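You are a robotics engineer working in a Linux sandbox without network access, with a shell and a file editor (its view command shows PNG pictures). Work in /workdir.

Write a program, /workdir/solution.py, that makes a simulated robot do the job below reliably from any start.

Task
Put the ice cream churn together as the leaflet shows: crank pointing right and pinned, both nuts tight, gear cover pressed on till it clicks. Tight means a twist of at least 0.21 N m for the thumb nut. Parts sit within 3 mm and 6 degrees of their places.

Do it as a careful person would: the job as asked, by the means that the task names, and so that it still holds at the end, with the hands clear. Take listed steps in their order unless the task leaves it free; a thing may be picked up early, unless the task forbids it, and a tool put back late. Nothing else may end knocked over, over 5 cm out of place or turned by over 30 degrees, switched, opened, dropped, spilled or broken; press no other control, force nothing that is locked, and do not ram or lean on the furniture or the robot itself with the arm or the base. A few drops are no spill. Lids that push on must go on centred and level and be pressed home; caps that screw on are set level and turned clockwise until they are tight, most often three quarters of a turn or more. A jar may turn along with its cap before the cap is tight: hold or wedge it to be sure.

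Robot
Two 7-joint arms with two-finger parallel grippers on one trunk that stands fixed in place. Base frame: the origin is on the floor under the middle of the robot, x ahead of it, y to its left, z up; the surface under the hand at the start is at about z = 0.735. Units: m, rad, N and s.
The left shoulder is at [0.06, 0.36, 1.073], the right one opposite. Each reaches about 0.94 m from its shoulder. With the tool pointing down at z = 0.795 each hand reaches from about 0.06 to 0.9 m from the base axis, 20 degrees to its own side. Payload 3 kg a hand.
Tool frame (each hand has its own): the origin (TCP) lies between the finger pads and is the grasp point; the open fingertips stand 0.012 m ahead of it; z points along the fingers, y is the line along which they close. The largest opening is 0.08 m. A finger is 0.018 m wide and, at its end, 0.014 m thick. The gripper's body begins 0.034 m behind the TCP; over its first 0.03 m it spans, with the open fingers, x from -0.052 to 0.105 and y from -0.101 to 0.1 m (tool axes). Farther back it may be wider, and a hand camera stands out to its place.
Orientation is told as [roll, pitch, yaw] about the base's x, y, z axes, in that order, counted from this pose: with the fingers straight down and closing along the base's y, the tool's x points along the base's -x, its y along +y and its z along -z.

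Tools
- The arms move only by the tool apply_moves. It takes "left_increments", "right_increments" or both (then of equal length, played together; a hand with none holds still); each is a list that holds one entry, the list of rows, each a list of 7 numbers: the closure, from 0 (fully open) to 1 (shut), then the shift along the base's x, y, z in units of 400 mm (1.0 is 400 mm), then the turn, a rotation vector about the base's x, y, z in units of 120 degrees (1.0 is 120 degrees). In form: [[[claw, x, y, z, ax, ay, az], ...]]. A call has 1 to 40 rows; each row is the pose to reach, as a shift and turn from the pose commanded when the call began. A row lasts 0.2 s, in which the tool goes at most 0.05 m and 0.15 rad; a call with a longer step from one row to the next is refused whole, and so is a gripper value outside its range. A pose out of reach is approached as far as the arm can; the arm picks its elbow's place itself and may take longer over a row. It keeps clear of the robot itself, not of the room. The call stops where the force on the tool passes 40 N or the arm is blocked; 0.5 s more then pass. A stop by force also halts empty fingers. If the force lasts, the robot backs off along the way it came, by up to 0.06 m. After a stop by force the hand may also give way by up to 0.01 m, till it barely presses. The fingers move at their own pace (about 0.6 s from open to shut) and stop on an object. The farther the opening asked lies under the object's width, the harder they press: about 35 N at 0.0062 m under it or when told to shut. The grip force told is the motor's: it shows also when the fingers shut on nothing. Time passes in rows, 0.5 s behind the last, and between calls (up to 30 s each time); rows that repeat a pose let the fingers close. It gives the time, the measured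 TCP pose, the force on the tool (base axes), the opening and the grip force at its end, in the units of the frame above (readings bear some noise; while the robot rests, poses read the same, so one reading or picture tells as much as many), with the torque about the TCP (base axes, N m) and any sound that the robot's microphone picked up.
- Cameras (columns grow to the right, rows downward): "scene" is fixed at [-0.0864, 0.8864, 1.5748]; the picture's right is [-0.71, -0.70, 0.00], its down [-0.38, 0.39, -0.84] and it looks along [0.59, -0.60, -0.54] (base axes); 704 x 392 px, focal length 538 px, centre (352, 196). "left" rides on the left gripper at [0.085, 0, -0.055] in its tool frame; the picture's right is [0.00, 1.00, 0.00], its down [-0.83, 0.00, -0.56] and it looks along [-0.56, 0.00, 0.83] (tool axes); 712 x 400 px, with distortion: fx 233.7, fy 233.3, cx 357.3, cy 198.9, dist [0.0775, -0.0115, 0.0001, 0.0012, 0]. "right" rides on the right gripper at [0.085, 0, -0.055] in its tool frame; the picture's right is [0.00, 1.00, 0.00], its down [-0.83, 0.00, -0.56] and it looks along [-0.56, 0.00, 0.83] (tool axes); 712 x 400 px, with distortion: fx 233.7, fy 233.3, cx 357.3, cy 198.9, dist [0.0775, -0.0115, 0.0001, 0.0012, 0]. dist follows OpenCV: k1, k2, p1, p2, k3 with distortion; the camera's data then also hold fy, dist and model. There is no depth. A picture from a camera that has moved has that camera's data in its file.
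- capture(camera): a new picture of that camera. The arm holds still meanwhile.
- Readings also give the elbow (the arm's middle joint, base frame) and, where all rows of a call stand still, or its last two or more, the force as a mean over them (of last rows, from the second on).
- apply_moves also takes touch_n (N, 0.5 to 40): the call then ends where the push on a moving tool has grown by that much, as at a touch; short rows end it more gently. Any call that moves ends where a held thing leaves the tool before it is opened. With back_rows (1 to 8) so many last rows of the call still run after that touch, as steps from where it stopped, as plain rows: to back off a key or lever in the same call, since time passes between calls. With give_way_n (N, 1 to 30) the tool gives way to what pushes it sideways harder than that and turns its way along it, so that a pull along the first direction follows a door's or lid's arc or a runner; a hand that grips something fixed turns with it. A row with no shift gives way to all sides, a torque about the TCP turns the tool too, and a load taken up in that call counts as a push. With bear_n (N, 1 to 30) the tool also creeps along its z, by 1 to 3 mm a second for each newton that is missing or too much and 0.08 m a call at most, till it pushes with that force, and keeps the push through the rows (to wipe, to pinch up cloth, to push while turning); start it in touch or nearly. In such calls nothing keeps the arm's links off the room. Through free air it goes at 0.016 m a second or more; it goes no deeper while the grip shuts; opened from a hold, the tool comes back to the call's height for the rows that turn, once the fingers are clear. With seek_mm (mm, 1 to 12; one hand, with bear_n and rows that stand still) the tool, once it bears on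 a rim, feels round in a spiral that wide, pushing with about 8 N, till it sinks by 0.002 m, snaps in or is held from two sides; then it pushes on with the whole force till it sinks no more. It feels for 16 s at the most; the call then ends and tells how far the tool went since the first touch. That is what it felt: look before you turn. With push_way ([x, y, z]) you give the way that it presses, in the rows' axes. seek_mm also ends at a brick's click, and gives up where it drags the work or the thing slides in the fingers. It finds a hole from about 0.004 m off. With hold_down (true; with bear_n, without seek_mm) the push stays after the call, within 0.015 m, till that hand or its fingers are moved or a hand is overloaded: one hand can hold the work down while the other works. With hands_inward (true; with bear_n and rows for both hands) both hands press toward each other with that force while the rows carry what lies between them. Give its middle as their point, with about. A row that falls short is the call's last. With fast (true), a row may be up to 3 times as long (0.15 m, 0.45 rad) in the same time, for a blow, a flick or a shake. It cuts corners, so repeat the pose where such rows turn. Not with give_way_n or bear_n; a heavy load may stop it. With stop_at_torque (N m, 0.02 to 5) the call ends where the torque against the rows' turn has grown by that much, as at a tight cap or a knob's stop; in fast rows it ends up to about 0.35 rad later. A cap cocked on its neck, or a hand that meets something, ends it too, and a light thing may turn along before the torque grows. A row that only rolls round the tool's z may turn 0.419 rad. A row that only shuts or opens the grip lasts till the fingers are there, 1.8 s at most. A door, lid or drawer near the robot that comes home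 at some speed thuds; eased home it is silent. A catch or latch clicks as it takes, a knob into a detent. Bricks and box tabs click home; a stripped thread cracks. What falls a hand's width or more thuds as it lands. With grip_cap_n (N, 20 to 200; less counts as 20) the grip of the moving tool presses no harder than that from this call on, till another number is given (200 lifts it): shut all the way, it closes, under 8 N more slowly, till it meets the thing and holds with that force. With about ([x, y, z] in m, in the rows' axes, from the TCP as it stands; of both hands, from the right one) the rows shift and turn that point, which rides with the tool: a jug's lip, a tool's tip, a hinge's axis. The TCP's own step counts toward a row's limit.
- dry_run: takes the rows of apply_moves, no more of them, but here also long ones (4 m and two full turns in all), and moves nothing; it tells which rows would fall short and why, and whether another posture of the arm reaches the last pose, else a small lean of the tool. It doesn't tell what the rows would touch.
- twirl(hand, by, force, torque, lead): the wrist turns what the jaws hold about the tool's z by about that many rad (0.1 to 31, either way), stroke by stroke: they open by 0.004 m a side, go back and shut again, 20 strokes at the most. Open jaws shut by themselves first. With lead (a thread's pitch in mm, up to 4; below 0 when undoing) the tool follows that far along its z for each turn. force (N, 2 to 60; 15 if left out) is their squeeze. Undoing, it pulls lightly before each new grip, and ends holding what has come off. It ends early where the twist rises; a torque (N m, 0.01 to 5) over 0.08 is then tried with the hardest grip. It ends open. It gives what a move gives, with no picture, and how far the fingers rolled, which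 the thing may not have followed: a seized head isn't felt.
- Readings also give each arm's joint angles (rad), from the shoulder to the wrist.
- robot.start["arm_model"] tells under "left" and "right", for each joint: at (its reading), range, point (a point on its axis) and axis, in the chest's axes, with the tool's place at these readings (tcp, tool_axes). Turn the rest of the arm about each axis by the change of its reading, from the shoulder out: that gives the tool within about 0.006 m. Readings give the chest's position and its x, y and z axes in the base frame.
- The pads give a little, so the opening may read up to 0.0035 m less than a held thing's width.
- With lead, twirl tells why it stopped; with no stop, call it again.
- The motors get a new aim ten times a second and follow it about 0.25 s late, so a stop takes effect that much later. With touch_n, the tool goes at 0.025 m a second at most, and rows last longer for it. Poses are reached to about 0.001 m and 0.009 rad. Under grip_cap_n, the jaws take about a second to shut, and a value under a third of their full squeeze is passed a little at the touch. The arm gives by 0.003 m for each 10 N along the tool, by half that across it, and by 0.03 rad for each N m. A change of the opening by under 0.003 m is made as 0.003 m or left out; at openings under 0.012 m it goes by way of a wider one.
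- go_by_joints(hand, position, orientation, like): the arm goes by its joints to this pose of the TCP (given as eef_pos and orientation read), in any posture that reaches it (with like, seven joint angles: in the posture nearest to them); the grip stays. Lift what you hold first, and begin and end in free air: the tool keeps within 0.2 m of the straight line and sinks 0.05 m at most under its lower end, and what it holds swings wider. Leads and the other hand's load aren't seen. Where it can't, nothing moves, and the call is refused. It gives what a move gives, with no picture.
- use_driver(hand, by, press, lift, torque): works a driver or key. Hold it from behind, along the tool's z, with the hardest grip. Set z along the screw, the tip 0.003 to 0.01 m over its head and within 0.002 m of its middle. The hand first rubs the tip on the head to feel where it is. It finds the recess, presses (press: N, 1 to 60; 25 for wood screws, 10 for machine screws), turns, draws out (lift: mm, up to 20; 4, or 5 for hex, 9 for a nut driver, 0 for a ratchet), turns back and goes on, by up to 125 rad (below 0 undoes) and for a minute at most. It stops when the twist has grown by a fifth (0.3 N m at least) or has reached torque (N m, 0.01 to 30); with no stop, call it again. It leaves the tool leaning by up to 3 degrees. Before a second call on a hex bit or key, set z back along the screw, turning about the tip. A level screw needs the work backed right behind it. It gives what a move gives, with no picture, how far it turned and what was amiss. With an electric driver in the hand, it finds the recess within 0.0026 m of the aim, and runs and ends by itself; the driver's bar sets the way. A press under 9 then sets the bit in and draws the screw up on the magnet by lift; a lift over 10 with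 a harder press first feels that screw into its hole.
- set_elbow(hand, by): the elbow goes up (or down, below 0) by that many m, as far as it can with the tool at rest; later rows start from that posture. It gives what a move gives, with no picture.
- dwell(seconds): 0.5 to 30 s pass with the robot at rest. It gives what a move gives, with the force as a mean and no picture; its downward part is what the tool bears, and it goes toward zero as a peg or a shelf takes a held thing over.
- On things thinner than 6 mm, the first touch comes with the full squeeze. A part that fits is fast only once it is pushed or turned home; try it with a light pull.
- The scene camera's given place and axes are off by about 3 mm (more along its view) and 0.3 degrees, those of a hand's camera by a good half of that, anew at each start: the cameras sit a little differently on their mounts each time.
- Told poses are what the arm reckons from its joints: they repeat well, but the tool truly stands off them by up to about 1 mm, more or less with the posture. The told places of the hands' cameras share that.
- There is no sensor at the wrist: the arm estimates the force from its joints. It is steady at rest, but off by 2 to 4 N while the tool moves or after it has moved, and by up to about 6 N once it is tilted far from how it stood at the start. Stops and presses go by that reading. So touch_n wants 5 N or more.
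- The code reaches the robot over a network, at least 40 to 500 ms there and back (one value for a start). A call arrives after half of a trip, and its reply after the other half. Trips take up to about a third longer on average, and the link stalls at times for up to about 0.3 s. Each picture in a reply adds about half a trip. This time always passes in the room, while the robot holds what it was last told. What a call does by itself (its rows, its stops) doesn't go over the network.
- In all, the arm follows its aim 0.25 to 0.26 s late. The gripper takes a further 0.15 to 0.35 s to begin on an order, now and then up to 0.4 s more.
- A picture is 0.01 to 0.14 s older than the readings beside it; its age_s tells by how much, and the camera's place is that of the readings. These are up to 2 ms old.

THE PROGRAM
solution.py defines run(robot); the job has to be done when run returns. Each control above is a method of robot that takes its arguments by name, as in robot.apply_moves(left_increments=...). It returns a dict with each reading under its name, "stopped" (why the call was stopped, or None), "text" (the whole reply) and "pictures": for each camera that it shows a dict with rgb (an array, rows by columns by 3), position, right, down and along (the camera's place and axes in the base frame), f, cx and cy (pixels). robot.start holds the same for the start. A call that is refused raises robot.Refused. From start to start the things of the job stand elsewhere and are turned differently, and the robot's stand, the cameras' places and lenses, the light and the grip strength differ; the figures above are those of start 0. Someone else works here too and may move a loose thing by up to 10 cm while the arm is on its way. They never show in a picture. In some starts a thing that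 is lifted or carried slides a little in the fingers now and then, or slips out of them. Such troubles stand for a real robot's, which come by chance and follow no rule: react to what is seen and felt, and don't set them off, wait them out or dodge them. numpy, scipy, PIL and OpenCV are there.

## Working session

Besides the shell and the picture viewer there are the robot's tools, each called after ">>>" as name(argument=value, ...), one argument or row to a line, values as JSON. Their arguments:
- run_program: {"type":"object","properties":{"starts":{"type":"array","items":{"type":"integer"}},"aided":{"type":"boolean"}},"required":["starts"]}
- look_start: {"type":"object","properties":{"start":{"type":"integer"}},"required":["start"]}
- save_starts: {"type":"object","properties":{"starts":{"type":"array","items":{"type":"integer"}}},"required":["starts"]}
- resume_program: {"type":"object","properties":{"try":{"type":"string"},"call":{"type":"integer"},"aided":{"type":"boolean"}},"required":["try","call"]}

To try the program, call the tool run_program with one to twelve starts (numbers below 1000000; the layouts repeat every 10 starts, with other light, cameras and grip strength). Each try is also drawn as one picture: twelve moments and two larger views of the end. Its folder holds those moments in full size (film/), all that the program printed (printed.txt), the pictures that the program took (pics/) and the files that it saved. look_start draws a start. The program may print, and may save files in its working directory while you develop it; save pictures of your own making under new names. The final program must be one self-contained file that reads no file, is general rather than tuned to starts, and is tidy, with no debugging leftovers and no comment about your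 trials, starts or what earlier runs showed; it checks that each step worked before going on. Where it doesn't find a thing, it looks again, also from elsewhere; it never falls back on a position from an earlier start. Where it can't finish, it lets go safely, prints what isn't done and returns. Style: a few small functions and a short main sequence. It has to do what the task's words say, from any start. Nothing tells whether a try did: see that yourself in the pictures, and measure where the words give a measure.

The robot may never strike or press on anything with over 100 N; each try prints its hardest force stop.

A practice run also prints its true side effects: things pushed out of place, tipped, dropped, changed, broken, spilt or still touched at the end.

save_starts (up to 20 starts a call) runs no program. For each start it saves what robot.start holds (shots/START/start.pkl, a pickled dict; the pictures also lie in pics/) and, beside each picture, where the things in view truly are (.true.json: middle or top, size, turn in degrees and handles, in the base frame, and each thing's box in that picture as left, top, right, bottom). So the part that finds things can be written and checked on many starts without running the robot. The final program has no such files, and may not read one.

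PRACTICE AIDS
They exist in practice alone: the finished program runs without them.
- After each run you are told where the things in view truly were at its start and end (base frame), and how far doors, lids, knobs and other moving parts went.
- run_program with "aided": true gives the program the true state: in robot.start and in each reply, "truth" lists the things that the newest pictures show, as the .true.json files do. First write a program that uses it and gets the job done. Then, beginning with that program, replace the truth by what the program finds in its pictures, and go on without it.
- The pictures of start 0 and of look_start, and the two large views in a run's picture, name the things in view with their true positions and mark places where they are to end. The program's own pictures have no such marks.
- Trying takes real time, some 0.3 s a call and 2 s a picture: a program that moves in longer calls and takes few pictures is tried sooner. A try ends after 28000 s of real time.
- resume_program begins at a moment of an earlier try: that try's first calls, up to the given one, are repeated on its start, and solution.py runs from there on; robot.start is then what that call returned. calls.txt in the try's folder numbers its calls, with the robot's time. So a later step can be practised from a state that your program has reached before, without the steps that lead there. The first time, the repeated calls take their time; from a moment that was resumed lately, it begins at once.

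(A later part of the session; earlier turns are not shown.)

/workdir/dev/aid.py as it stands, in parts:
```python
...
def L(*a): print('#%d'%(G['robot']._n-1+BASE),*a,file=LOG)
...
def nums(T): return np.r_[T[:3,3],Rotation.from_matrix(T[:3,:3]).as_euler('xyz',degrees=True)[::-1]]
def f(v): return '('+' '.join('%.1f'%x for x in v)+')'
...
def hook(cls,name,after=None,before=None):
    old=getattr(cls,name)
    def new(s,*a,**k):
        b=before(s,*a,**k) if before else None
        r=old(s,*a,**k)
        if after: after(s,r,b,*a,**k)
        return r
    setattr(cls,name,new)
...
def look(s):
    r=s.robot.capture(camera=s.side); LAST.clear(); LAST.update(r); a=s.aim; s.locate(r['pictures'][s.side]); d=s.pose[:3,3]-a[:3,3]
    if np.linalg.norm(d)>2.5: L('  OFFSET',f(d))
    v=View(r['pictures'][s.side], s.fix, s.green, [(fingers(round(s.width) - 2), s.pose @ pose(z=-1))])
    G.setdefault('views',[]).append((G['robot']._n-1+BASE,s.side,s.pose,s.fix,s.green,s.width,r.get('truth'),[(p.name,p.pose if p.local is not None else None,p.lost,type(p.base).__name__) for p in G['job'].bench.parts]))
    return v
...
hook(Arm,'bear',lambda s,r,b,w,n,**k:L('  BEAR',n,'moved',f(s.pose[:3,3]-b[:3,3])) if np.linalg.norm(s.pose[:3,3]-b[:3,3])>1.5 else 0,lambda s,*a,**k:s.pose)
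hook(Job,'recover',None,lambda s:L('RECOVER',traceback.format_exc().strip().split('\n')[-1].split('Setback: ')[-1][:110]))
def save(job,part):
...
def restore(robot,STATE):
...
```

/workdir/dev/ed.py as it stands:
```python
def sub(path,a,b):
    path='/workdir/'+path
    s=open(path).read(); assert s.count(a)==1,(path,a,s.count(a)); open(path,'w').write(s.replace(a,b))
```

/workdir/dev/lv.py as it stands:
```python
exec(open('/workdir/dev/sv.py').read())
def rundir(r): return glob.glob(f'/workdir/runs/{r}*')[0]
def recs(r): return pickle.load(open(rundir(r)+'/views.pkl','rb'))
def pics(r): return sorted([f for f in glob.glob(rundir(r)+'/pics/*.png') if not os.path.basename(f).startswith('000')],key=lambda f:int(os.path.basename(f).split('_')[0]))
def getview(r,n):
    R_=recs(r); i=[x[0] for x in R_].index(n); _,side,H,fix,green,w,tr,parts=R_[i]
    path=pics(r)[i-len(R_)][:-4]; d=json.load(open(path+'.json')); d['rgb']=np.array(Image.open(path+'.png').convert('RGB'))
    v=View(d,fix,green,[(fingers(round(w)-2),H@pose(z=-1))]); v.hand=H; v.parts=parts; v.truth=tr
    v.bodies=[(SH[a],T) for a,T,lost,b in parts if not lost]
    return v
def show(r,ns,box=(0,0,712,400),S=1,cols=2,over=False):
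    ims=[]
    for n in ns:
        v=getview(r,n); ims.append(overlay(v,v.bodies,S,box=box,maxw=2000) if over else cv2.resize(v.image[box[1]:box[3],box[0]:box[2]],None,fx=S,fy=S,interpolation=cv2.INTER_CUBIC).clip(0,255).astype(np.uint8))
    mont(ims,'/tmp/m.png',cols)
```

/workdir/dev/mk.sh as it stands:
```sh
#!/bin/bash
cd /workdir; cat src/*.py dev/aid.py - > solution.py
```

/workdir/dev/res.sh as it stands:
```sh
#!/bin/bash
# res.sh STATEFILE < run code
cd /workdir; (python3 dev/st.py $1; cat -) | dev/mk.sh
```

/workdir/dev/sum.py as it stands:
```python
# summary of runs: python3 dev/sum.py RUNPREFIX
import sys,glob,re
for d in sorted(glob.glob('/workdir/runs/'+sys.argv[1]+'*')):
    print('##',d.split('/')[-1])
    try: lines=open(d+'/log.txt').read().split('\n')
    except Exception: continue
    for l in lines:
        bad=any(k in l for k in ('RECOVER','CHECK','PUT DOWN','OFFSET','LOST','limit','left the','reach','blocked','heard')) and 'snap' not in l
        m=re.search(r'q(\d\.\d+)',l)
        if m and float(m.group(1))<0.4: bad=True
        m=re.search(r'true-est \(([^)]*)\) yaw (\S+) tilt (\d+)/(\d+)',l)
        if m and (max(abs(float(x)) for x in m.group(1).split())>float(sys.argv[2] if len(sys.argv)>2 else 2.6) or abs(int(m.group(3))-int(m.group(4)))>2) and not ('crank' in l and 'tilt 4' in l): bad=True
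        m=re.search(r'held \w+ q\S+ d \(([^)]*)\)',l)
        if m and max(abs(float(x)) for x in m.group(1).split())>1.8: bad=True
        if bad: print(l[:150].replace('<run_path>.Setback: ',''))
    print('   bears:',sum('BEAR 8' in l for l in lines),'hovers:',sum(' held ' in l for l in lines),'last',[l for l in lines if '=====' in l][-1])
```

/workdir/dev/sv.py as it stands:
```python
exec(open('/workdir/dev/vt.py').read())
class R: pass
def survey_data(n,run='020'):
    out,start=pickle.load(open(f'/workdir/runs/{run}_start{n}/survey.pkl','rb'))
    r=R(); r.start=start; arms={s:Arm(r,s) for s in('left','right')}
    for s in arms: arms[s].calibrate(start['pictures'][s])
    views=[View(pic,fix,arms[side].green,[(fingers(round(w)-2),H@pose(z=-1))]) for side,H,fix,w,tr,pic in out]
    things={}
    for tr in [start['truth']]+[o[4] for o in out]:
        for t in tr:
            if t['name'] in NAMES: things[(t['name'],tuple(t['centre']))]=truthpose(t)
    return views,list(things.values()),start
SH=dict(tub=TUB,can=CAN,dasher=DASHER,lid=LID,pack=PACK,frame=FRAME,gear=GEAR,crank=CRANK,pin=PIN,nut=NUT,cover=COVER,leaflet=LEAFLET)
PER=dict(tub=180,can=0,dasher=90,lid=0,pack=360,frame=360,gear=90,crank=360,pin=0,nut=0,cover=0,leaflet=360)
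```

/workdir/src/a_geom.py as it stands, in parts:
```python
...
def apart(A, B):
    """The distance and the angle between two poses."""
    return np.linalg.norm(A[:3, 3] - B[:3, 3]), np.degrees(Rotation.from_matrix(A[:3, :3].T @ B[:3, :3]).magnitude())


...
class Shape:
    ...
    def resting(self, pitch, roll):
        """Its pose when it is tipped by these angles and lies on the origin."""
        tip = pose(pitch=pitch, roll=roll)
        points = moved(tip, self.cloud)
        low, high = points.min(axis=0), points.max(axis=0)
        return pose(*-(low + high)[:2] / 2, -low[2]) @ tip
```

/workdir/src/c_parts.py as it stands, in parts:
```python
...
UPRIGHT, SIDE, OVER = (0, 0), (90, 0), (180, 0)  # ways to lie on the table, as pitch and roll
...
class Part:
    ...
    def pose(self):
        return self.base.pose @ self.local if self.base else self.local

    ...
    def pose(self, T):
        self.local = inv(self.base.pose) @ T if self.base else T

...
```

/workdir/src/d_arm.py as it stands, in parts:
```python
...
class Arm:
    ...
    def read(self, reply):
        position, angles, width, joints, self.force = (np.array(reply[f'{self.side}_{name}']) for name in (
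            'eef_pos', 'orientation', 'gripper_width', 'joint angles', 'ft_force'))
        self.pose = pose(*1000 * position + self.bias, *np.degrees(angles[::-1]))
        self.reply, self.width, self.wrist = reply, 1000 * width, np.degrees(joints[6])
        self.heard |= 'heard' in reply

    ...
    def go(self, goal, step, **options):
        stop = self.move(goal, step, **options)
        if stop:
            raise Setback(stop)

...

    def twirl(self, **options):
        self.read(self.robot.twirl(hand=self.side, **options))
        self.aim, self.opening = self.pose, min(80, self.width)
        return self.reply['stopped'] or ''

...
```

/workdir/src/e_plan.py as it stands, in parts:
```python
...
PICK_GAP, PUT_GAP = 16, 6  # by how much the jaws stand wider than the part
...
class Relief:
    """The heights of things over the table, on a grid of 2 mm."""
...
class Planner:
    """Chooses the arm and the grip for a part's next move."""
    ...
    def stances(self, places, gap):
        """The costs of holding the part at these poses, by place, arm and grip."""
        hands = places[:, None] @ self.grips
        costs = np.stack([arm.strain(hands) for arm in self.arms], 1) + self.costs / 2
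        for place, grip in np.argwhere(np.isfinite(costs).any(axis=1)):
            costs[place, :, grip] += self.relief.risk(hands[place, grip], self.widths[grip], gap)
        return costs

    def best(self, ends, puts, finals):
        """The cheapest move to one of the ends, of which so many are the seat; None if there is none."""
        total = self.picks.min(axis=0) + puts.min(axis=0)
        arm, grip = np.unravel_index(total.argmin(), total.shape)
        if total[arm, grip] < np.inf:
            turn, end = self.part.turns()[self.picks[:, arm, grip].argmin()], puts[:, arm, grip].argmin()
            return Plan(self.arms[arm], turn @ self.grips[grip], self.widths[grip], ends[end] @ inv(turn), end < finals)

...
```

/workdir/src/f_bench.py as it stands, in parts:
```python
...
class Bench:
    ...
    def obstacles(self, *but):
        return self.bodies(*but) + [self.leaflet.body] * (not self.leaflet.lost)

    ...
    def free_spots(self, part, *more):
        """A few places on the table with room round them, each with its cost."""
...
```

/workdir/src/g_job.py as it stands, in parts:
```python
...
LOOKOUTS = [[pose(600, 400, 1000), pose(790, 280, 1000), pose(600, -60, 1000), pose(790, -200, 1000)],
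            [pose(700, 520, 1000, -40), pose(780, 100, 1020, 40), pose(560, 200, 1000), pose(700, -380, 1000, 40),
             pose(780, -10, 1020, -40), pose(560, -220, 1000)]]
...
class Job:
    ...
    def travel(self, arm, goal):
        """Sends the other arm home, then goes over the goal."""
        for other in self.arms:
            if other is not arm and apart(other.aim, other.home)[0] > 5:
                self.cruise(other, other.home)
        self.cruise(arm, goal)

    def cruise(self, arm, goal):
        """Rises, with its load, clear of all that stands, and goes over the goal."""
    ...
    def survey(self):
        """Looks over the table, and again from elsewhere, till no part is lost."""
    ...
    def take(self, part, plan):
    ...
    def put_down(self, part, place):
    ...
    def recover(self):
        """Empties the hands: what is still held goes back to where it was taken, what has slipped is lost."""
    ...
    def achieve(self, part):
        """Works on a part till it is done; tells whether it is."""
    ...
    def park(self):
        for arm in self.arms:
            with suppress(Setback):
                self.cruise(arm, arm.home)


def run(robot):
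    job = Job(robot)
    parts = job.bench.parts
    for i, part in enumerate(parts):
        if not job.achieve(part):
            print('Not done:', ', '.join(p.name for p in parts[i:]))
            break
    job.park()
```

View /workdir/runs/028_start4/film.png

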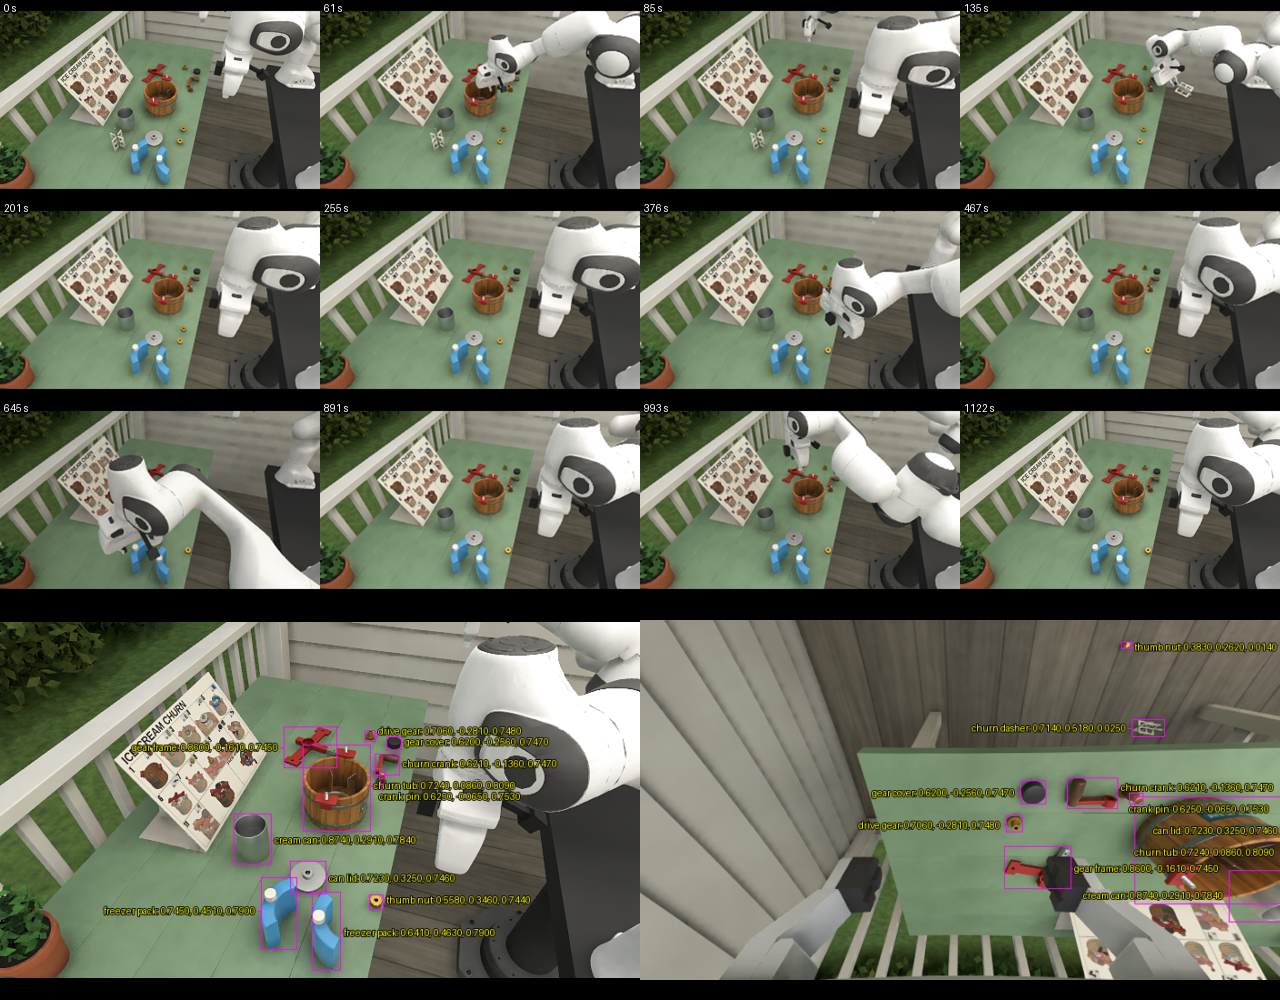

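```bash
cd /workdir; grep -m2 "joint 1" runs/028_start4/log.txt; sed -n 140,160p runs/028_start4/calls.txt | cut -c1-200
```

```text
#154     l (776.8 116.8 1019.0 36.7 0.2 0.2) F (-1.6 0.6 -0.3) w79.6  {'left hand out of reach, approached as far as the arm can': 'row 13 (row 13: joint 1 at its end (1 is at the shoulder); short by 0.017 m and 0.052 rad)'}
#167     l (776.2 118.1 1019.9 36.4 0.1 0.2) F (1.5 0.6 0.1) w79.6  {'left hand out of reach, approached as far as the arm can': 'row 13 (row 13: joint 1 at its end (1 is at the shoulder); short by 0.018 m and 0.052 rad)'}
140 360.4 s apply_moves
141 362.5 s apply_moves
142 362.9 s capture
143 364.8 s apply_moves
144 367.9 s apply_moves
145 370.2 s apply_moves
146 370.6 s capture
147 372.7 s apply_moves
148 375.6 s apply_moves
149 378.0 s apply_moves
150 378.4 s capture
151 383.9 s apply_moves
152 387.4 s apply_moves
153 387.8 s capture
154 392.0 s apply_moves
155 394.8 s apply_moves
156 395.1 s capture
157 397.8 s apply_moves
158 398.2 s capture
159 402.3 s apply_moves
160 406.2 s apply_moves
```

```bash
cd /workdir; cat > /tmp/e.py <<'EOF'
exec(open('/workdir/dev/ed.py').read())
D='src/d_arm.py'
sub(D,"""        position, angles, width, joints, self.force = (np.array(reply[f'{self.side}_{name}']) for name in (
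            'eef_pos', 'orientation', 'gripper_width', 'joint angles', 'ft_force'))""","""        position, angles, width, self.joints, self.force = (np.array(reply[f'{self.side}_{name}']) for name in (
            'eef_pos', 'orientation', 'gripper_width', 'joint angles', 'ft_force'))""")
sub(D,"self.reply, self.width, self.wrist = reply, 1000 * width, np.degrees(joints[6])","self.reply, self.width, self.wrist = reply, 1000 * width, np.degrees(self.joints[6])")
sub(D,"""    def twirl(self, **options):""","""    def untwist(self):
        \"\"\"Takes the arm's usual posture, at its home.\"\"\"
        with suppress(self.robot.Refused):
            self.read(self.robot.go_by_joints(hand=self.side, position=(self.home[:3, 3] / 1000).tolist(),
                                              orientation=[0, 0, 0], like=[0, -0.4, 0, 2.4, 0, 1.1, 0]))
        self.aim = self.pose

    def twirl(self, **options):""")
A='dev/aid.py'
sub(A,"    if np.linalg.norm(d)>2.5: L('  OFFSET',f(d))","    if np.linalg.norm(d)>2.5: L('  OFFSET',f(d))\n    if max(abs(s.joints[[0,2]]))>1.2: L('  JOINTS',s.side,f(s.joints),f(nums(s.pose)))")
EOF
python3 /tmp/e.py; ls runs/028_start4 | grep state | tr '\n' ' '; bash dev/res.sh runs/028_start4/state_150.pkl <<'EOF'
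def run(robot):
    job,i=restore(robot,STATE); arm=job.arms[0]
    print(arm.joints, nums(arm.pose))
    job.cruise(arm,arm.home); print(arm.joints, nums(arm.pose))
    arm.untwist(); print(arm.joints, nums(arm.pose), arm.reply['t'], arm.reply['text'][:300])
    for H in LOOKOUTS[0][:2]+LOOKOUTS[1][:3]+[arm.home,pose(501,-78,985,-28,45),arm.home,pose(600,225,985,-42,45),pose(600,225,830,-42,45),pose(600,400,1000),arm.home]:
        try: job.cruise(arm,H); arm.go(H,25)
        except Setback as e: print(e)
        print(arm.joints, nums(arm.pose))
EOF
```

```text
state_0.pkl state_10.pkl state_112.pkl state_128.pkl state_154.pkl state_167.pkl state_180.pkl state_193.pkl state_206.pkl state_219.pkl state_22.pkl state_232.pkl state_245.pkl state_258.pkl state_271.pkl state_284.pkl state_297.pkl state_31.pkl state_310.pkl state_323.pkl state_336.pkl state_349.pkl state_362.pkl state_375.pkl state_388.pkl state_401.pkl state_414.pkl state_427.pkl state_440.pkl state_48.pkl state_72.pkl state_88.pkl Traceback (most recent call last):
  File "/workdir/dev/st.py", line 1, in <module>
    import sys; print('STATE=',repr(open(sys.argv[1],'rb').read()))
                                    ~~~~^^^^^^^^^^^^^^^^^^
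FileNotFoundError: [Errno 2] No such file or directory: 'runs/028_start4/state_150.pkl'
```

>>> resume_program(
  try="028_start4",
  call=150,
  aided=true,
)

```text
start 4: the program crashed; ended at 379 s after 0 calls; force stops 0; side effects: churn dasher on the floor; churn nut1 on the floor; churn dasher was dropped, not set down; churn nut1 was dropped, not set down; churn nut0 was dropped, not set down; picture: runs/029_start4/film.png
truly, at the start (base frame, m): churn tub middle [0.759, 0.11, 0.809], turned -93.0 degrees; cream can middle [0.874, 0.291, 0.784], turned -111.0 degrees; churn dasher middle [0.864, 0.406, 0.799], turned -97.0 degrees; can lid middle [0.723, 0.325, 0.746], turned -97.0 degrees; freezer pack middle [0.745, 0.451, 0.79], turned -94.0 degrees; freezer pack middle [0.641, 0.463, 0.79], turned -65.0 degrees; gear frame middle [0.86, -0.161, 0.745], turned -103.0 degrees; drive gear middle [0.706, -0.281, 0.748], turned -108.0 degrees; churn crank middle [0.621, -0.136, 0.747], turned -88.0 degrees; crank pin middle [0.625, -0.065, 0.753], turned -90.0 degrees; thumb nut middle [0.603, 0.309, 0.744], turned -89.0 degrees; thumb nut middle [0.602, 0.237, 0.744], turned -81.0 degrees; gear cover middle [0.62, -0.256, 0.747], turned -70.0 degrees
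truly, at the end (base frame, m): churn tub middle [0.724, 0.086, 0.809], turned -89.0 degrees; cream can middle [0.874, 0.291, 0.784], turned -111.0 degrees; churn dasher middle [0.714, 0.518, 0.025], turned -9.0 degrees; can lid middle [0.723, 0.325, 0.746], turned -97.0 degrees; freezer pack middle [0.745, 0.451, 0.79], turned -94.0 degrees; freezer pack middle [0.641, 0.463, 0.79], turned -65.0 degrees; gear frame middle [0.86, -0.161, 0.745], turned -103.0 degrees; drive gear middle [0.706, -0.281, 0.748], turned -108.0 degrees; churn crank middle [0.621, -0.136, 0.747], turned -88.0 degrees; crank pin middle [0.625, -0.065, 0.753], turned -90.0 degrees; thumb nut middle [0.558, 0.346, 0.744], turned -171.0 degrees; thumb nut middle [0.383, 0.262, 0.014], turned -81.0 degrees; gear cover middle [0.62, -0.256, 0.747], turned -70.0 degrees
Traceback (most recent call last):
  File "solution.py", line 1367, in run
    job,i=restore(robot,STATE); arm=job.arms[0]
                        ^^^^^
NameError: name 'STATE' is not defined
```

```bash
cd /workdir; bash dev/res.sh runs/028_start4/state_128.pkl <<'EOF'
def run(robot):
    job,i=restore(robot,STATE); arm=job.arms[0]
    for a in job.arms: a.read(robot.start); a.aim=a.pose
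    print(arm.joints, nums(arm.pose))
    job.cruise(arm,arm.home); print(arm.joints, nums(arm.pose), arm.reply['t'])
    arm.untwist(); print(arm.joints, nums(arm.pose), arm.reply['t'], arm.reply['text'][:200])
    for H in LOOKOUTS[0][:2]+LOOKOUTS[1][:3]+[arm.home,pose(501,-78,985,-28,45),arm.home,pose(600,225,985,-42,45),pose(600,225,830,-42,45),pose(600,400,1000),arm.home]:
        try: job.cruise(arm,H); arm.go(H,25)
        except Setback as e: print(e)
        print(arm.joints, nums(arm.pose))
EOF
```

```text
(no output)
```

>>> resume_program(
  try="028_start4",
  call=150,
  aided=true,
)

```text
start 4: the program ran to its end; ended at 438 s after 28 calls; force stops 0; side effects: churn dasher on the floor; churn nut1 on the floor; churn dasher was dropped, not set down; churn nut1 was dropped, not set down; churn nut0 was dropped, not set down; picture: runs/030_start4/film.png
truly, at the start (base frame, m): churn tub middle [0.759, 0.11, 0.809], turned -93.0 degrees; cream can middle [0.874, 0.291, 0.784], turned -111.0 degrees; churn dasher middle [0.864, 0.406, 0.799], turned -97.0 degrees; can lid middle [0.723, 0.325, 0.746], turned -97.0 degrees; freezer pack middle [0.745, 0.451, 0.79], turned -94.0 degrees; freezer pack middle [0.641, 0.463, 0.79], turned -65.0 degrees; gear frame middle [0.86, -0.161, 0.745], turned -103.0 degrees; drive gear middle [0.706, -0.281, 0.748], turned -108.0 degrees; churn crank middle [0.621, -0.136, 0.747], turned -88.0 degrees; crank pin middle [0.625, -0.065, 0.753], turned -90.0 degrees; thumb nut middle [0.603, 0.309, 0.744], turned -89.0 degrees; thumb nut middle [0.602, 0.237, 0.744], turned -81.0 degrees; gear cover middle [0.62, -0.256, 0.747], turned -70.0 degrees
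truly, at the end (base frame, m): churn tub middle [0.724, 0.086, 0.809], turned -89.0 degrees; cream can middle [0.874, 0.291, 0.784], turned -111.0 degrees; churn dasher middle [0.714, 0.518, 0.025], turned -9.0 degrees; can lid middle [0.723, 0.325, 0.746], turned -97.0 degrees; freezer pack middle [0.745, 0.451, 0.79], turned -94.0 degrees; freezer pack middle [0.641, 0.463, 0.79], turned -65.0 degrees; gear frame middle [0.86, -0.161, 0.745], turned -103.0 degrees; drive gear middle [0.706, -0.281, 0.748], turned -108.0 degrees; churn crank middle [0.621, -0.136, 0.747], turned -88.0 degrees; crank pin middle [0.625, -0.065, 0.753], turned -90.0 degrees; thumb nut middle [0.558, 0.346, 0.744], turned -171.0 degrees; thumb nut middle [0.383, 0.262, 0.014], turned -81.0 degrees; gear cover middle [0.62, -0.256, 0.747], turned -70.0 degrees
[ 2.1 -0.7 -2.1  2.4 -1.1  0.7  1.6] [541.6 328.8 808.   48.4  -0.1   0.2]
[ 1.2 -0.9 -1.1  2.5 -0.8  1.4  0.6] [ 469.3  400.8 1060.5   -0.1    0.1   -0.1] 387.4
[-0.1 -0.4  0.   2.5  0.   1.  -0.1] [ 469.5  399.2 1060.7    0.1   -0.1    0. ] 390.5 t: 390.5
left_eef_pos: [0.4699, 0.3996, 1.0602]
left_orientation: [0.0, -0.002, 0.002]
left_ft_force: [-2.2, 1.8, 0.0]
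left_torque: [-0.23, -0.28, -0.03]
left_gripper_width: 0.0796
left_grasp_force: 0
[-0.1  0.1  0.   2.2 -0.   0.9 -0.1] [600.3 400.1 999.6   0.1  -0.1   0.1]
[ 0.1  0.7  0.1  1.3 -0.   1.2  0.1] [789.7 280.2 999.8  -0.3   0.2  -0.1]
[-0.3  0.4  0.1  1.7 -0.   1.  -0.9] [700.3 520.7 999.9 -40.    0.2   0.2]
[ 0.3  0.8  0.   1.  -0.   1.3  1. ] [ 779.9  100.7 1020.1   39.9    0.2    0.1]
[0.2 0.  0.1 2.2 0.  0.9 0.3] [559.9 200.7 999.8   0.   -0.1  -0.1]
[ 0.  -0.4 -0.1  2.5 -0.1  1.  -0.1] [ 469.8  400.1 1060.    -0.1    0.     0. ]
[0.6 1.  0.3 0.8 0.  2.1 0.3] [501.  -77.2 985.2 -28.1  45.   -0.4]
[ 0.  -0.4 -0.1  2.5 -0.   1.  -0.1] [ 470.1  400.3 1060.3   -0.3    0.3    0. ]
[ 0.3  0.6  0.1  1.4 -0.3  1.9 -0.3] [600.2 225.9 984.6 -41.9  45.2  -0.1]
[ 0.3  0.8  0.1  1.5 -0.3  1.6 -0.3] [600.5 225.4 830.5 -41.9  45.2  -0.1]
[-0.   0.1 -0.1  2.2  0.   0.9 -0.1] [ 600.2  400.3 1000.    -0.2    0.4    0.2]
[-0.  -0.4 -0.1  2.5 -0.   1.  -0.1] [ 470.2  400.5 1059.9   -0.2    0.1    0.1]
```

```bash
cd /workdir; cat > /tmp/e.py <<'EOF'
exec(open('/workdir/dev/ed.py').read())
J='src/g_job.py'
sub(J,'''        """Sends the other arm home, then goes over the goal."""
        for other in self.arms:
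            if other is not arm and apart(other.aim, other.home)[0] > 5:
                self.cruise(other, other.home)
        self.cruise(arm, goal)
''','''        """Sends the other arm home, then goes over the goal; an empty arm whose elbow has swung out goes by its home."""
        for one in sorted(self.arms, key=lambda one: one is arm):
            twisted = one.opening > 0 and np.abs(one.joints[[0, 2]]).max() > 1.2
            if twisted or one is not arm and apart(one.aim, one.home)[0] > 5:
                self.cruise(one, one.home)
            if twisted:
                one.untwist()
        self.cruise(arm, goal)
''')
A='dev/aid.py'
sub(A,"hook(Job,'recover',","hook(Arm,'untwist',None,lambda s:L('UNTWIST',s.side,f(s.joints)))\nhook(Job,'recover',")
sub(A,"    if max(abs(s.joints[[0,2]]))>1.2: L('  JOINTS',s.side,f(s.joints),f(nums(s.pose)))\n","")
sub('dev/sum.py',"'heard'))","'heard','UNTWIST','LAID'))")
EOF
python3 /tmp/e.py; cat > dev/drop.py <<'EOF'
def lay(job,part,rest,tilts=(0,-18,-30)):
    B=job.bench
    for _ in range(3):
        try:
            G['part']=part; G['job']=job; job.survey()
            P=Planner(job.arms,part,Relief(B.obstacles(part)))
            places=np.array([T@pose(yaw=yaw) for T,c in B.free_spots(part) for yaw in range(0,360,30) if T[0,3]>620])
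            for tilt in tilts:
                R=part.shape.resting(rest[0]+tilt,rest[1]) if not rest[1] else part.shape.resting(*rest)
                ends=places@R; plan=P.best(ends,P.stances(ends,PICK_GAP)+np.random.default_rng(0).uniform(0,3,(len(ends),1,1)),0)
                if plan: break
            else:
                L('LAID no plan',part.name,rest); return
            job.take(part,plan); job.put_down(part,plan.end); L('LAID',part.name,rest,tilt)
            return
        except Setback as e:
            L('lay failed',e); job.recover()
def lays(robot,spec):
    job=Job(robot); B=job.bench
    job.achieve(B.tub)
    for i,rest in spec: lay(job,B.parts[i],rest)
    for part in B.parts[1:]:
        if not job.achieve(part): print('Not done',part.name); break
    job.park()
EOF
(cat dev/drop.py; cat <<'EOF'
def run(robot): lays(robot,[(2,(-45,90)),(7,SIDE),(7,OVER),(8,SIDE),(9,(115,0)),(10,SIDE),(11,SIDE),(11,OVER),(12,SIDE)])
EOF
) | bash dev/mk.sh
```

```text
(no output)
```

>>> run_program(
  starts=[4],
  aided=true,
)

```text
start 4: the program ran to its end; ended at 2974 s after 1306 calls; force stops 0; side effects: none; picture: runs/031_start4/film.png
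truly, at the start (base frame, m): churn tub middle [0.759, 0.11, 0.809], turned -93.0 degrees; cream can middle [0.874, 0.291, 0.784], turned -111.0 degrees; churn dasher middle [0.864, 0.406, 0.799], turned -97.0 degrees; can lid middle [0.723, 0.325, 0.746], turned -97.0 degrees; freezer pack middle [0.745, 0.451, 0.79], turned -94.0 degrees; freezer pack middle [0.641, 0.463, 0.79], turned -65.0 degrees; gear frame middle [0.86, -0.161, 0.745], turned -103.0 degrees; drive gear middle [0.706, -0.281, 0.748], turned -108.0 degrees; churn crank middle [0.621, -0.136, 0.747], turned -88.0 degrees; crank pin middle [0.625, -0.065, 0.753], turned -90.0 degrees; thumb nut middle [0.603, 0.309, 0.744], turned -89.0 degrees; thumb nut middle [0.602, 0.237, 0.744], turned -81.0 degrees; gear cover middle [0.62, -0.256, 0.747], turned -70.0 degrees
truly, at the end (base frame, m): 
pack: the pack does not go in
pack: the pack does not go in
pack: the pack does not go in
pack: the pack does not go in
pack: the pack does not go in
pack: the pack does not go in
pack: the pack does not go in
pack: the pack does not go in
pack: the pack does not go in
pack: the pack does not go in
pack: the pack does not go in
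pack: the pack does not go in
Not done pack
```

```bash
cd /workdir; cut -c1-170 runs/031_start4/log.txt | head -190
```

```text
#0 ===== tub t=0 cpu 0
#13   meas tub q0.72 d (0.7 -0.5 0.0 -0.1) true-est (-0.7 -0.3 -0.2) yaw 0 tilt 0/0
#16   meas tub q0.67 d (0.0 0.1 0.0 -0.1) true-est (-0.8 -0.4 -0.2) yaw 0 tilt 0/0
#31 find tub wide (724.2 84.3 809.2) tilt 0 
#31 LAID no plan dasher (-45, 90)
#31 take nut right (593.9 232.8 752.3 11.6 -24.0 0.0) -> (800.0 -370.3 758.6 90.0 48.0 0.0) cpu 29
#33   meas nut q0.76 d (-0.2 -0.5 0.0 -0.0) true-est (0.3 2.1 -0.0) yaw 0 tilt 0/0
#36   meas nut q0.67 d (0.2 -0.1 0.0 -0.0) true-est (0.5 2.0 -0.0) yaw 0 tilt 0/0
#40   took w27.2
#40 PUT DOWN nut (800.0 -384.3 745.8) tilt 72
#44   held nut q0.65 d (-0.2 0.0 -0.5 0.0 0.1 0.0) true-est (-0.5 1.1 0.2) yaw 0 tilt 72/72
#46     r (800.6 -370.5 759.9 90.2 47.8 -0.3) F (-2.4 -1.9 2.0) w27.2 TOUCH 
#62 find nut near (798.0 -371.1 748.0) tilt 90 true-est (-0.0 0.1 1.0) yaw 0 tilt 90/90
#62 LAID nut (90, 0) -18
#62 take nut right (798.1 -376.0 753.3 91.6 -24.0 -0.0) -> (800.0 -372.2 753.8 90.0 48.0 0.0) cpu 36
#65   meas nut q0.75 d (0.0 -0.1 0.2 -0.0) true-est (-0.1 -0.1 1.0) yaw 0 tilt 90/90
#68   meas nut q0.66 d (0.0 -0.0 -0.0 0.0) true-est (-0.1 -0.1 1.0) yaw 0 tilt 90/90
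#72   took w26.4
#72 PUT DOWN nut (800.0 -378.6 756.1) tilt 162
#76   held nut q0.65 d (-0.2 0.1 -0.1 -0.0 0.0 -0.0) true-est (0.2 0.3 -0.4) yaw 0 tilt 162/162
#78     r (800.0 -372.0 754.6 90.5 47.9 0.7) F (-1.7 -2.0 1.4) w26.4 TOUCH 
#94 find nut near (800.2 -371.2 744.0) tilt 180 
#94 LAID nut (180, 0) -18
#94 LAID no plan nut (90, 0)
#94 LAID no plan gear (115, 0)
#94 take cover right (617.9 -257.2 757.3 17.2 -24.0 0.0) -> (704.1 -367.9 765.2 60.0 48.0 0.0) cpu 51
#97   meas cover q0.77 d (0.0 -0.5 0.0 -0.0) 
#100   meas cover q0.59 d (-0.2 -0.1 0.0 -0.0) 
#104   took w44.8
#104 PUT DOWN cover (694.0 -385.4 755.3) tilt 72
#108   held cover q0.48 d (-0.1 0.0 0.2 0.1 -0.1 -0.0) 
#110     r (703.7 -368.5 765.4 60.1 48.0 -0.0) F (-2.6 -4.1 3.2) w44.8 TOUCH 
#125 find cover near (727.9 -336.9 747.3) tilt 180 
#125 LAID cover (90, 0) -18
#125 take crank right (597.4 -172.7 752.8 -177.9 48.0 -0.0) -> (687.0 -208.2 791.0 150.0 -42.0 0.0) cpu 55
#128   meas crank q0.72 d (-0.4 0.8 0.0 -0.5) 
#131   meas crank q0.70 d (0.3 -0.4 0.0 0.0) 
#135   took w23.2
#135 PUT DOWN crank (706.7 -138.7 735.1) tilt 90
#139   held crank q0.67 d (-0.1 -0.1 -0.3 0.1 -0.1 -0.0) 
#141     r (687.9 -208.4 790.7 150.2 -41.8 -0.5) F (-3.3 -1.3 -0.5) w23.2 TOUCH 
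#157 find crank near (700.2 -174.5 765.1) tilt 90 
#157   LEAN crank (0.3 0.5 0.0 1.9 0.3 -0.9) 
#157 LAID crank (90, 0) 0
#157 take crank left (678.2 -203.8 788.3 -31.5 -41.7 2.6) -> (659.9 -157.5 752.8 -150.0 48.0 0.0) cpu 59
#161   meas crank q0.83 d (0.0 0.8 0.9 0.0) 
#165   meas crank q0.57 d (-0.0 0.0 0.3 -0.0) 
#169   took w23.6
#169 PUT DOWN crank (743.3 -190.2 759.8) tilt 180
#174   held crank q0.67 d (0.1 0.1 0.9 -0.0 0.2 -0.0) 
#176     l (662.1 -156.5 751.6 -150.0 48.2 -0.5) F (-0.8 1.2 -0.2) w23.6 TOUCH 
#193 find crank near (700.1 -175.9 747.4) tilt 180 
#193 LAID crank (180, 0) 0
#193 take pin right (623.1 -65.5 772.6 179.6 48.0 -0.0) -> (800.0 -92.2 751.1 90.0 -24.0 0.0) cpu 63
#196   meas pin q0.56 d (0.8 -1.5 0.0 -0.0) 
#199   meas pin q0.52 d (0.7 0.0 0.0 -0.0) 
#203   took w13.6
#203 PUT DOWN pin (800.0 -57.3 737.1) tilt 72
#207   held pin q0.90 d (-0.3 0.0 -1.7 -0.1 -1.4 0.0) 
#209     r (799.3 -91.7 751.7 90.6 -22.5 0.0) F (-0.7 1.5 1.3) w13.2 TOUCH 
#224 find pin near (800.8 -76.4 742.4) tilt 90 
#224 LAID pin (90, 0) -18
#224 ===== can t=510 cpu 66
#224 take can left (874.7 292.7 823.0 -38.0 -12.0 -0.0) -> (723.6 84.6 836.9 -31.9 -12.0 -0.0) cpu 68
#228   meas can q0.65 d (0.0 -0.1 0.0 0.0) 
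#231   meas can q0.60 d (0.1 -0.4 0.0 0.0) 
#235   took w75.6
#239   held can q0.64 d (-0.4 0.0 0.3 -0.2 0.1 -0.0) 
#239   churn d (1.2 0.7 0.3) 
#242     l (724.6 85.0 836.0 -31.4 -12.7 0.0) F (-1.3 0.7 -1.2) w75.6 TOUCH 
#243   in can (0.7 0.6 -0.3 0.3 -0.1 0.3)
#247   meas can q0.69 d (-0.4 -0.2 0.0 -0.0) 
#247 ===== dasher t=563 cpu 69
#247 take dasher left (864.4 407.0 855.0 -6.5 -12.0 -0.0) -> (724.0 84.8 872.9 13.4 -12.0 -0.0) cpu 70
#250   meas dasher q0.75 d (-0.6 0.3 0.0 -0.3) 
#253   meas dasher q0.74 d (0.1 0.1 0.0 -0.1) 
#257   took w8.4
#261   held dasher q0.69 d (0.2 0.4 0.3 -0.2 0.1 -0.0) 
#261   churn d (0.0 0.3 0.1) 
#264     l (723.4 84.4 873.5 13.4 -12.0 0.1) F (-0.2 2.3 1.0) w8.4 TOUCH 
#265   in dasher (-1.0 -0.2 0.2 -0.1 0.3 -0.2)
#269   meas dasher q0.67 d (-0.0 0.4 0.0 -0.1) 
#269 ===== lid t=610 cpu 72
#269 take lid left (723.8 326.5 759.0 70.7 0.0 0.0) -> (724.6 85.3 864.0 -16.5 0.0 0.0) cpu 72
#272   meas lid q0.77 d (-0.1 1.1 0.0 -0.0) 
#275   meas lid q0.74 d (-0.2 0.2 0.0 -0.0) 
#279   took w24.8
#283   held lid q0.67 d (0.0 -0.1 -0.2 0.0 0.2 0.0) 
#283   churn d (-0.0 -0.5 0.3) 
#285     l (724.6 84.7 864.6 -16.6 -0.5 -0.2) F (0.4 -0.2 1.5) w24.8 TOUCH 
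#286   in lid (-0.1 -0.0 -0.3 -0.4 -0.0 -0.5)
#290   meas lid q0.69 d (-1.1 0.9 0.0 -0.0) 
#290 ===== pack t=652 cpu 73
#290 take pack left (646.8 465.8 844.0 25.4 0.0 0.0) -> (779.6 98.5 858.0 13.8 0.0 0.0) cpu 76
#293   meas pack q0.68 d (-0.4 0.2 0.0 0.0) 
#296   meas pack q0.64 d (0.0 0.0 0.0 0.1) 
#300   took w22.0
#304   held pack q0.57 d (-0.1 -0.0 -0.2 0.0 -0.1 -0.0) 
#304   churn d (0.5 -0.2 -0.3) 
#306     l (779.8 97.5 928.7 13.7 0.3 -0.6) F (-2.3 0.4 -3.1) w22.0 TOUCH 
#307   BEAR 8 moved (1.7 -1.1 -1.6)
#308   BEAR 8 moved (0.9 -0.9 -0.8)
#311   OFFSET (-0.4 0.9 -3.6)
#311   held pack q0.56 d (-0.2 0.1 0.1 -0.0 0.2 -0.0) 
#311   churn d (-0.0 0.3 -0.0) 
#313     l (780.7 98.2 927.6 13.2 -0.4 -0.3) F (1.3 0.5 -2.2) w22.0 TOUCH 
#314   BEAR 8 moved (0.9 -1.0 -1.1)
#318   held pack q0.53 d (-0.3 0.1 0.2 -0.2 0.5 -0.0) 
#318   churn d (0.1 -0.3 -0.0) 
#320     l (782.2 98.8 927.9 14.5 -0.8 -0.6) F (0.4 0.9 -1.8) w22.0 TOUCH 
#321   BEAR 8 moved (0.8 -0.9 -1.6)
#325   held pack q0.54 d (0.0 0.1 0.1 -0.1 0.2 -0.0) 
#325   churn d (-0.2 0.0 -0.0) 
#327     l (779.2 97.6 926.7 13.0 -0.4 0.1) F (-0.7 -0.2 -2.1) w22.0 TOUCH 
#328   BEAR 8 moved (0.9 -0.8 -1.3)
#332   OFFSET (-0.8 0.9 -2.5)
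#332   held pack q0.51 d (-0.0 0.1 0.1 -0.1 0.3 -0.0) 
#332   churn d (0.1 0.3 -0.1) 
#334     l (780.5 98.9 926.8 14.2 -1.4 0.0) F (-2.0 0.2 -1.9) w22.0 TOUCH 
#338   held pack q0.51 d (0.0 0.0 0.1 -0.1 0.2 -0.0) 
#338   churn d (0.0 0.1 0.5) 
#340     l (781.2 98.7 927.0 14.6 -1.4 -0.4) F (0.6 1.5 -2.3) w22.0 TOUCH 
#341   BEAR 8 moved (0.3 -1.8 -1.0)
#345   OFFSET (-0.5 -0.4 -2.6)
#345   held pack q0.57 d (0.7 -0.2 -0.2 0.1 1.3 0.5) 
#345   churn d (-0.0 -0.2 0.2) 
#347     l (782.4 99.3 927.2 13.5 -2.5 -1.0) F (0.4 1.9 -2.9) w22.0 TOUCH 
#348   BEAR 8 moved (0.5 -1.6 -1.2)
#349   BEAR 8 moved (1.6 -0.7 -1.0)
#353   held pack q0.53 d (-0.4 -0.0 0.3 -0.2 0.5 -0.0) 
#353   churn d (-0.1 -0.1 -0.5) 
#355     l (777.6 97.0 927.2 14.8 -3.1 -0.8) F (-0.2 2.2 -3.3) w22.0 TOUCH 
#356   BEAR 8 moved (0.4 -2.5 -0.9)
#357 RECOVER the pack does not go in
#357 PUT DOWN pack (651.0 467.9 735.0) tilt 0
#361   OFFSET (-0.8 1.8 -2.2)
#361   held pack q0.52 d (0.1 -0.1 0.2 0.0 0.2 0.0) 
#363     l (646.9 465.2 843.7 26.1 -3.6 -1.1) F (-0.8 -0.2 -3.5) w22.0 TOUCH 
#378 find pack near (642.5 462.9 789.8) tilt 0 
#378 take pack left (647.2 465.1 844.0 25.1 0.0 0.0) -> (780.1 98.3 858.0 13.5 0.0 0.0) cpu 83
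#381   meas pack q0.66 d (-0.2 -0.1 0.0 0.1) 
#384   meas pack q0.64 d (0.0 -0.1 0.0 0.0) 
#388   took w22.0
#392   held pack q0.56 d (-0.0 -0.0 0.1 0.0 -0.1 -0.0) 
#392   churn d (0.3 0.2 -0.0) 
#394     l (781.6 98.4 928.5 12.9 0.3 0.3) F (-1.4 3.8 -2.2) w22.0 TOUCH 
#395   BEAR 8 moved (0.7 -1.3 -1.2)
#399   held pack q0.56 d (-0.3 0.1 0.2 -0.0 0.4 0.0) 
#399   churn d (-0.0 0.0 -0.1) 
#401     l (781.6 98.9 928.4 13.0 0.1 -0.4) F (0.4 -0.3 -0.8) w22.0 TOUCH 
#405   held pack q0.57 d (0.0 0.0 0.1 0.0 0.1 0.0) 
#405   churn d (-0.1 -0.0 0.0) 
#407     l (782.7 98.8 927.9 13.9 0.1 0.1) F (-1.1 0.8 -1.7) w22.0 TOUCH 
#411   held pack q0.56 d (0.1 0.0 0.0 0.0 0.1 0.0) 
#411   churn d (0.0 -0.1 0.5) 
#413     l (778.5 98.8 927.9 12.6 -0.5 -0.1) F (1.5 0.0 0.1) w22.0 TOUCH 
#417   held pack q0.56 d (0.0 0.0 -0.0 -0.0 0.1 -0.0) 
#417   churn d (0.2 -0.1 -0.4) 
#419     l (780.5 99.6 928.7 13.4 -0.7 -0.1) F (-3.1 -0.2 -0.8) w22.0 TOUCH 
#423   held pack q0.56 d (-0.0 0.0 -0.0 -0.1 0.1 -0.0) 
#423   churn d (-0.1 0.2 -0.2) 
#425     l (781.8 96.6 928.4 12.8 -0.6 -0.3) F (-0.8 0.6 -2.7) w22.0 TOUCH 
#426   BEAR 8 moved (1.4 -0.4 -0.8)
#429   OFFSET (-1.0 0.2 -2.5)
#429   held pack q0.55 d (-0.0 0.0 0.1 -0.0 0.2 -0.0) 
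#429   churn d (-0.1 -0.0 0.1) 
#431     l (783.5 99.3 927.2 12.7 -0.7 0.0) F (1.6 -2.0 -2.9) w22.0 TOUCH 
#432   BEAR 8 moved (0.7 -1.1 -1.2)
#436   held pack q0.51 d (-0.3 0.0 0.2 -0.3 0.5 -0.0) 
#436   churn d (0.0 0.0 0.5) 
#438     l (778.3 98.0 927.6 14.9 -1.1 -0.1) F (-0.7 0.4 -1.4) w22.0 TOUCH 
#439   BEAR 8 moved (0.2 -1.7 -0.8)
#440 RECOVER the pack does not go in
#440 PUT DOWN pack (651.6 467.0 735.0) tilt 0
#444   OFFSET (-0.3 1.1 -2.4)
#444   held pack q0.49 d (-0.0 0.0 0.1 0.0 0.2 0.0) 
#446     l (648.4 465.0 844.2 25.0 -1.3 -0.3) F (1.3 0.1 -2.7) w22.0 TOUCH 
#461 find pack near (642.1 462.6 789.8) tilt 0 
#461 take pack left (646.8 464.8 844.0 25.0 0.0 0.0) -> (780.1 98.9 858.0 13.9 0.0 0.0) cpu 90
#464   meas pack q0.66 d (-0.5 0.1 0.0 0.2) 
#467   meas pack q0.63 d (0.1 -0.1 0.0 0.1) 
#471   took w22.0
#475   held pack q0.56 d (-0.0 0.1 0.1 0.2 -0.0 -0.0) 
#475   churn d (0.4 0.1 0.2) 
#477     l (781.2 99.2 928.2 14.2 0.0 0.3) F (-0.2 1.2 -2.0) w22.0 TOUCH 
#481   held pack q0.56 d (-0.1 0.1 0.1 0.1 0.2 0.0) 
#481   churn d (-0.3 -0.1 -0.1) 
#483     l (780.8 98.9 928.0 14.2 -0.1 -0.3) F (0.5 1.5 -2.6) w22.0 TOUCH 
#488   held pack q0.55 d (-0.0 0.1 0.1 -0.0 0.1 -0.0) 
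#488   churn d (0.1 -0.0 0.0) 
```

View /workdir/runs/031_start4/film.png

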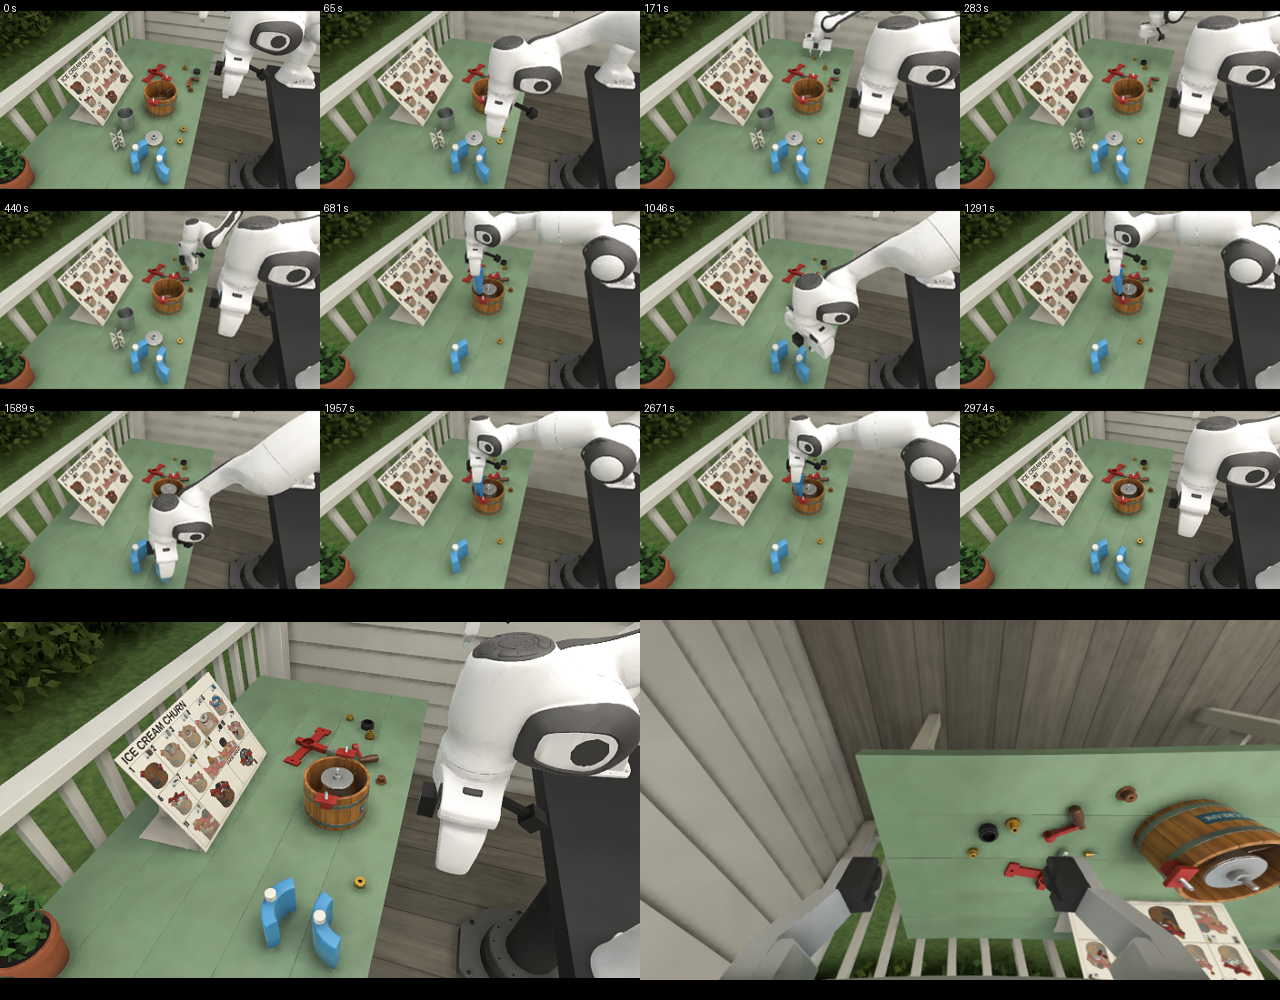

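```bash
cd /workdir; cat > /tmp/a.py <<'EOF'
exec(open('/workdir/dev/lv.py').read())
R_=recs('031'); print([r[0] for r in R_][:30])
for r in R_[:14]: print(r[0],nums(r[7][0][1]) if r[7][0][1] is not None else None,[ (t['centre'],t['yaw']) for t in r[6] or [] if 'tub' in t['name']])
show('031',[25,239,304,24][1:3],over=True,cols=1,S=1.5)
EOF
python3 /tmp/a.py
```

```text
[3, 5, 8, 10, 13, 16, 24, 26, 29, 31, 33, 36, 44, 54, 58, 62, 65, 68, 76, 86, 90, 94, 97, 100, 108, 117, 121, 125, 128, 131]
3 None [([0.759, 0.11, 0.809], -93.0)]
5 None [([0.759, 0.11, 0.809], -93.0)]
8 None [([0.759, 0.11, 0.809], -93.0)]
10 None [([0.759, 0.11, 0.809], -93.0)]
13 [759.  110.8 735.   -3.1   0.    0. ] [([0.759, 0.11, 0.809], -93.0)]
16 [759.7 110.3 735.   -3.2   0.    0. ] [([0.759, 0.11, 0.809], -93.0)]
24 [759.8 110.4 735.   -3.2   0.    0. ] [([0.724, 0.084, 0.809], -90.0)]
26 [759.8 110.4 735.   -3.2   0.    0. ] [([0.724, 0.084, 0.809], -90.0)]
29 [759.8 110.4 735.   -3.2   0.    0. ] [([0.724, 0.084, 0.809], -90.0)]
31 [759.8 110.4 735.   -3.2   0.    0. ] [([0.724, 0.084, 0.809], -90.0)]
33 [724.2  84.3 735.   13.1   0.    0. ] [([0.724, 0.084, 0.809], -90.0)]
36 [724.2  84.3 735.   13.1   0.    0. ] [([0.724, 0.084, 0.809], -90.0)]
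44 [724.2  84.3 735.   13.1   0.    0. ] [([0.724, 0.084, 0.809], -90.0)]
54 [724.2  84.3 735.   13.1   0.    0. ] [([0.724, 0.084, 0.809], -90.0)]
```

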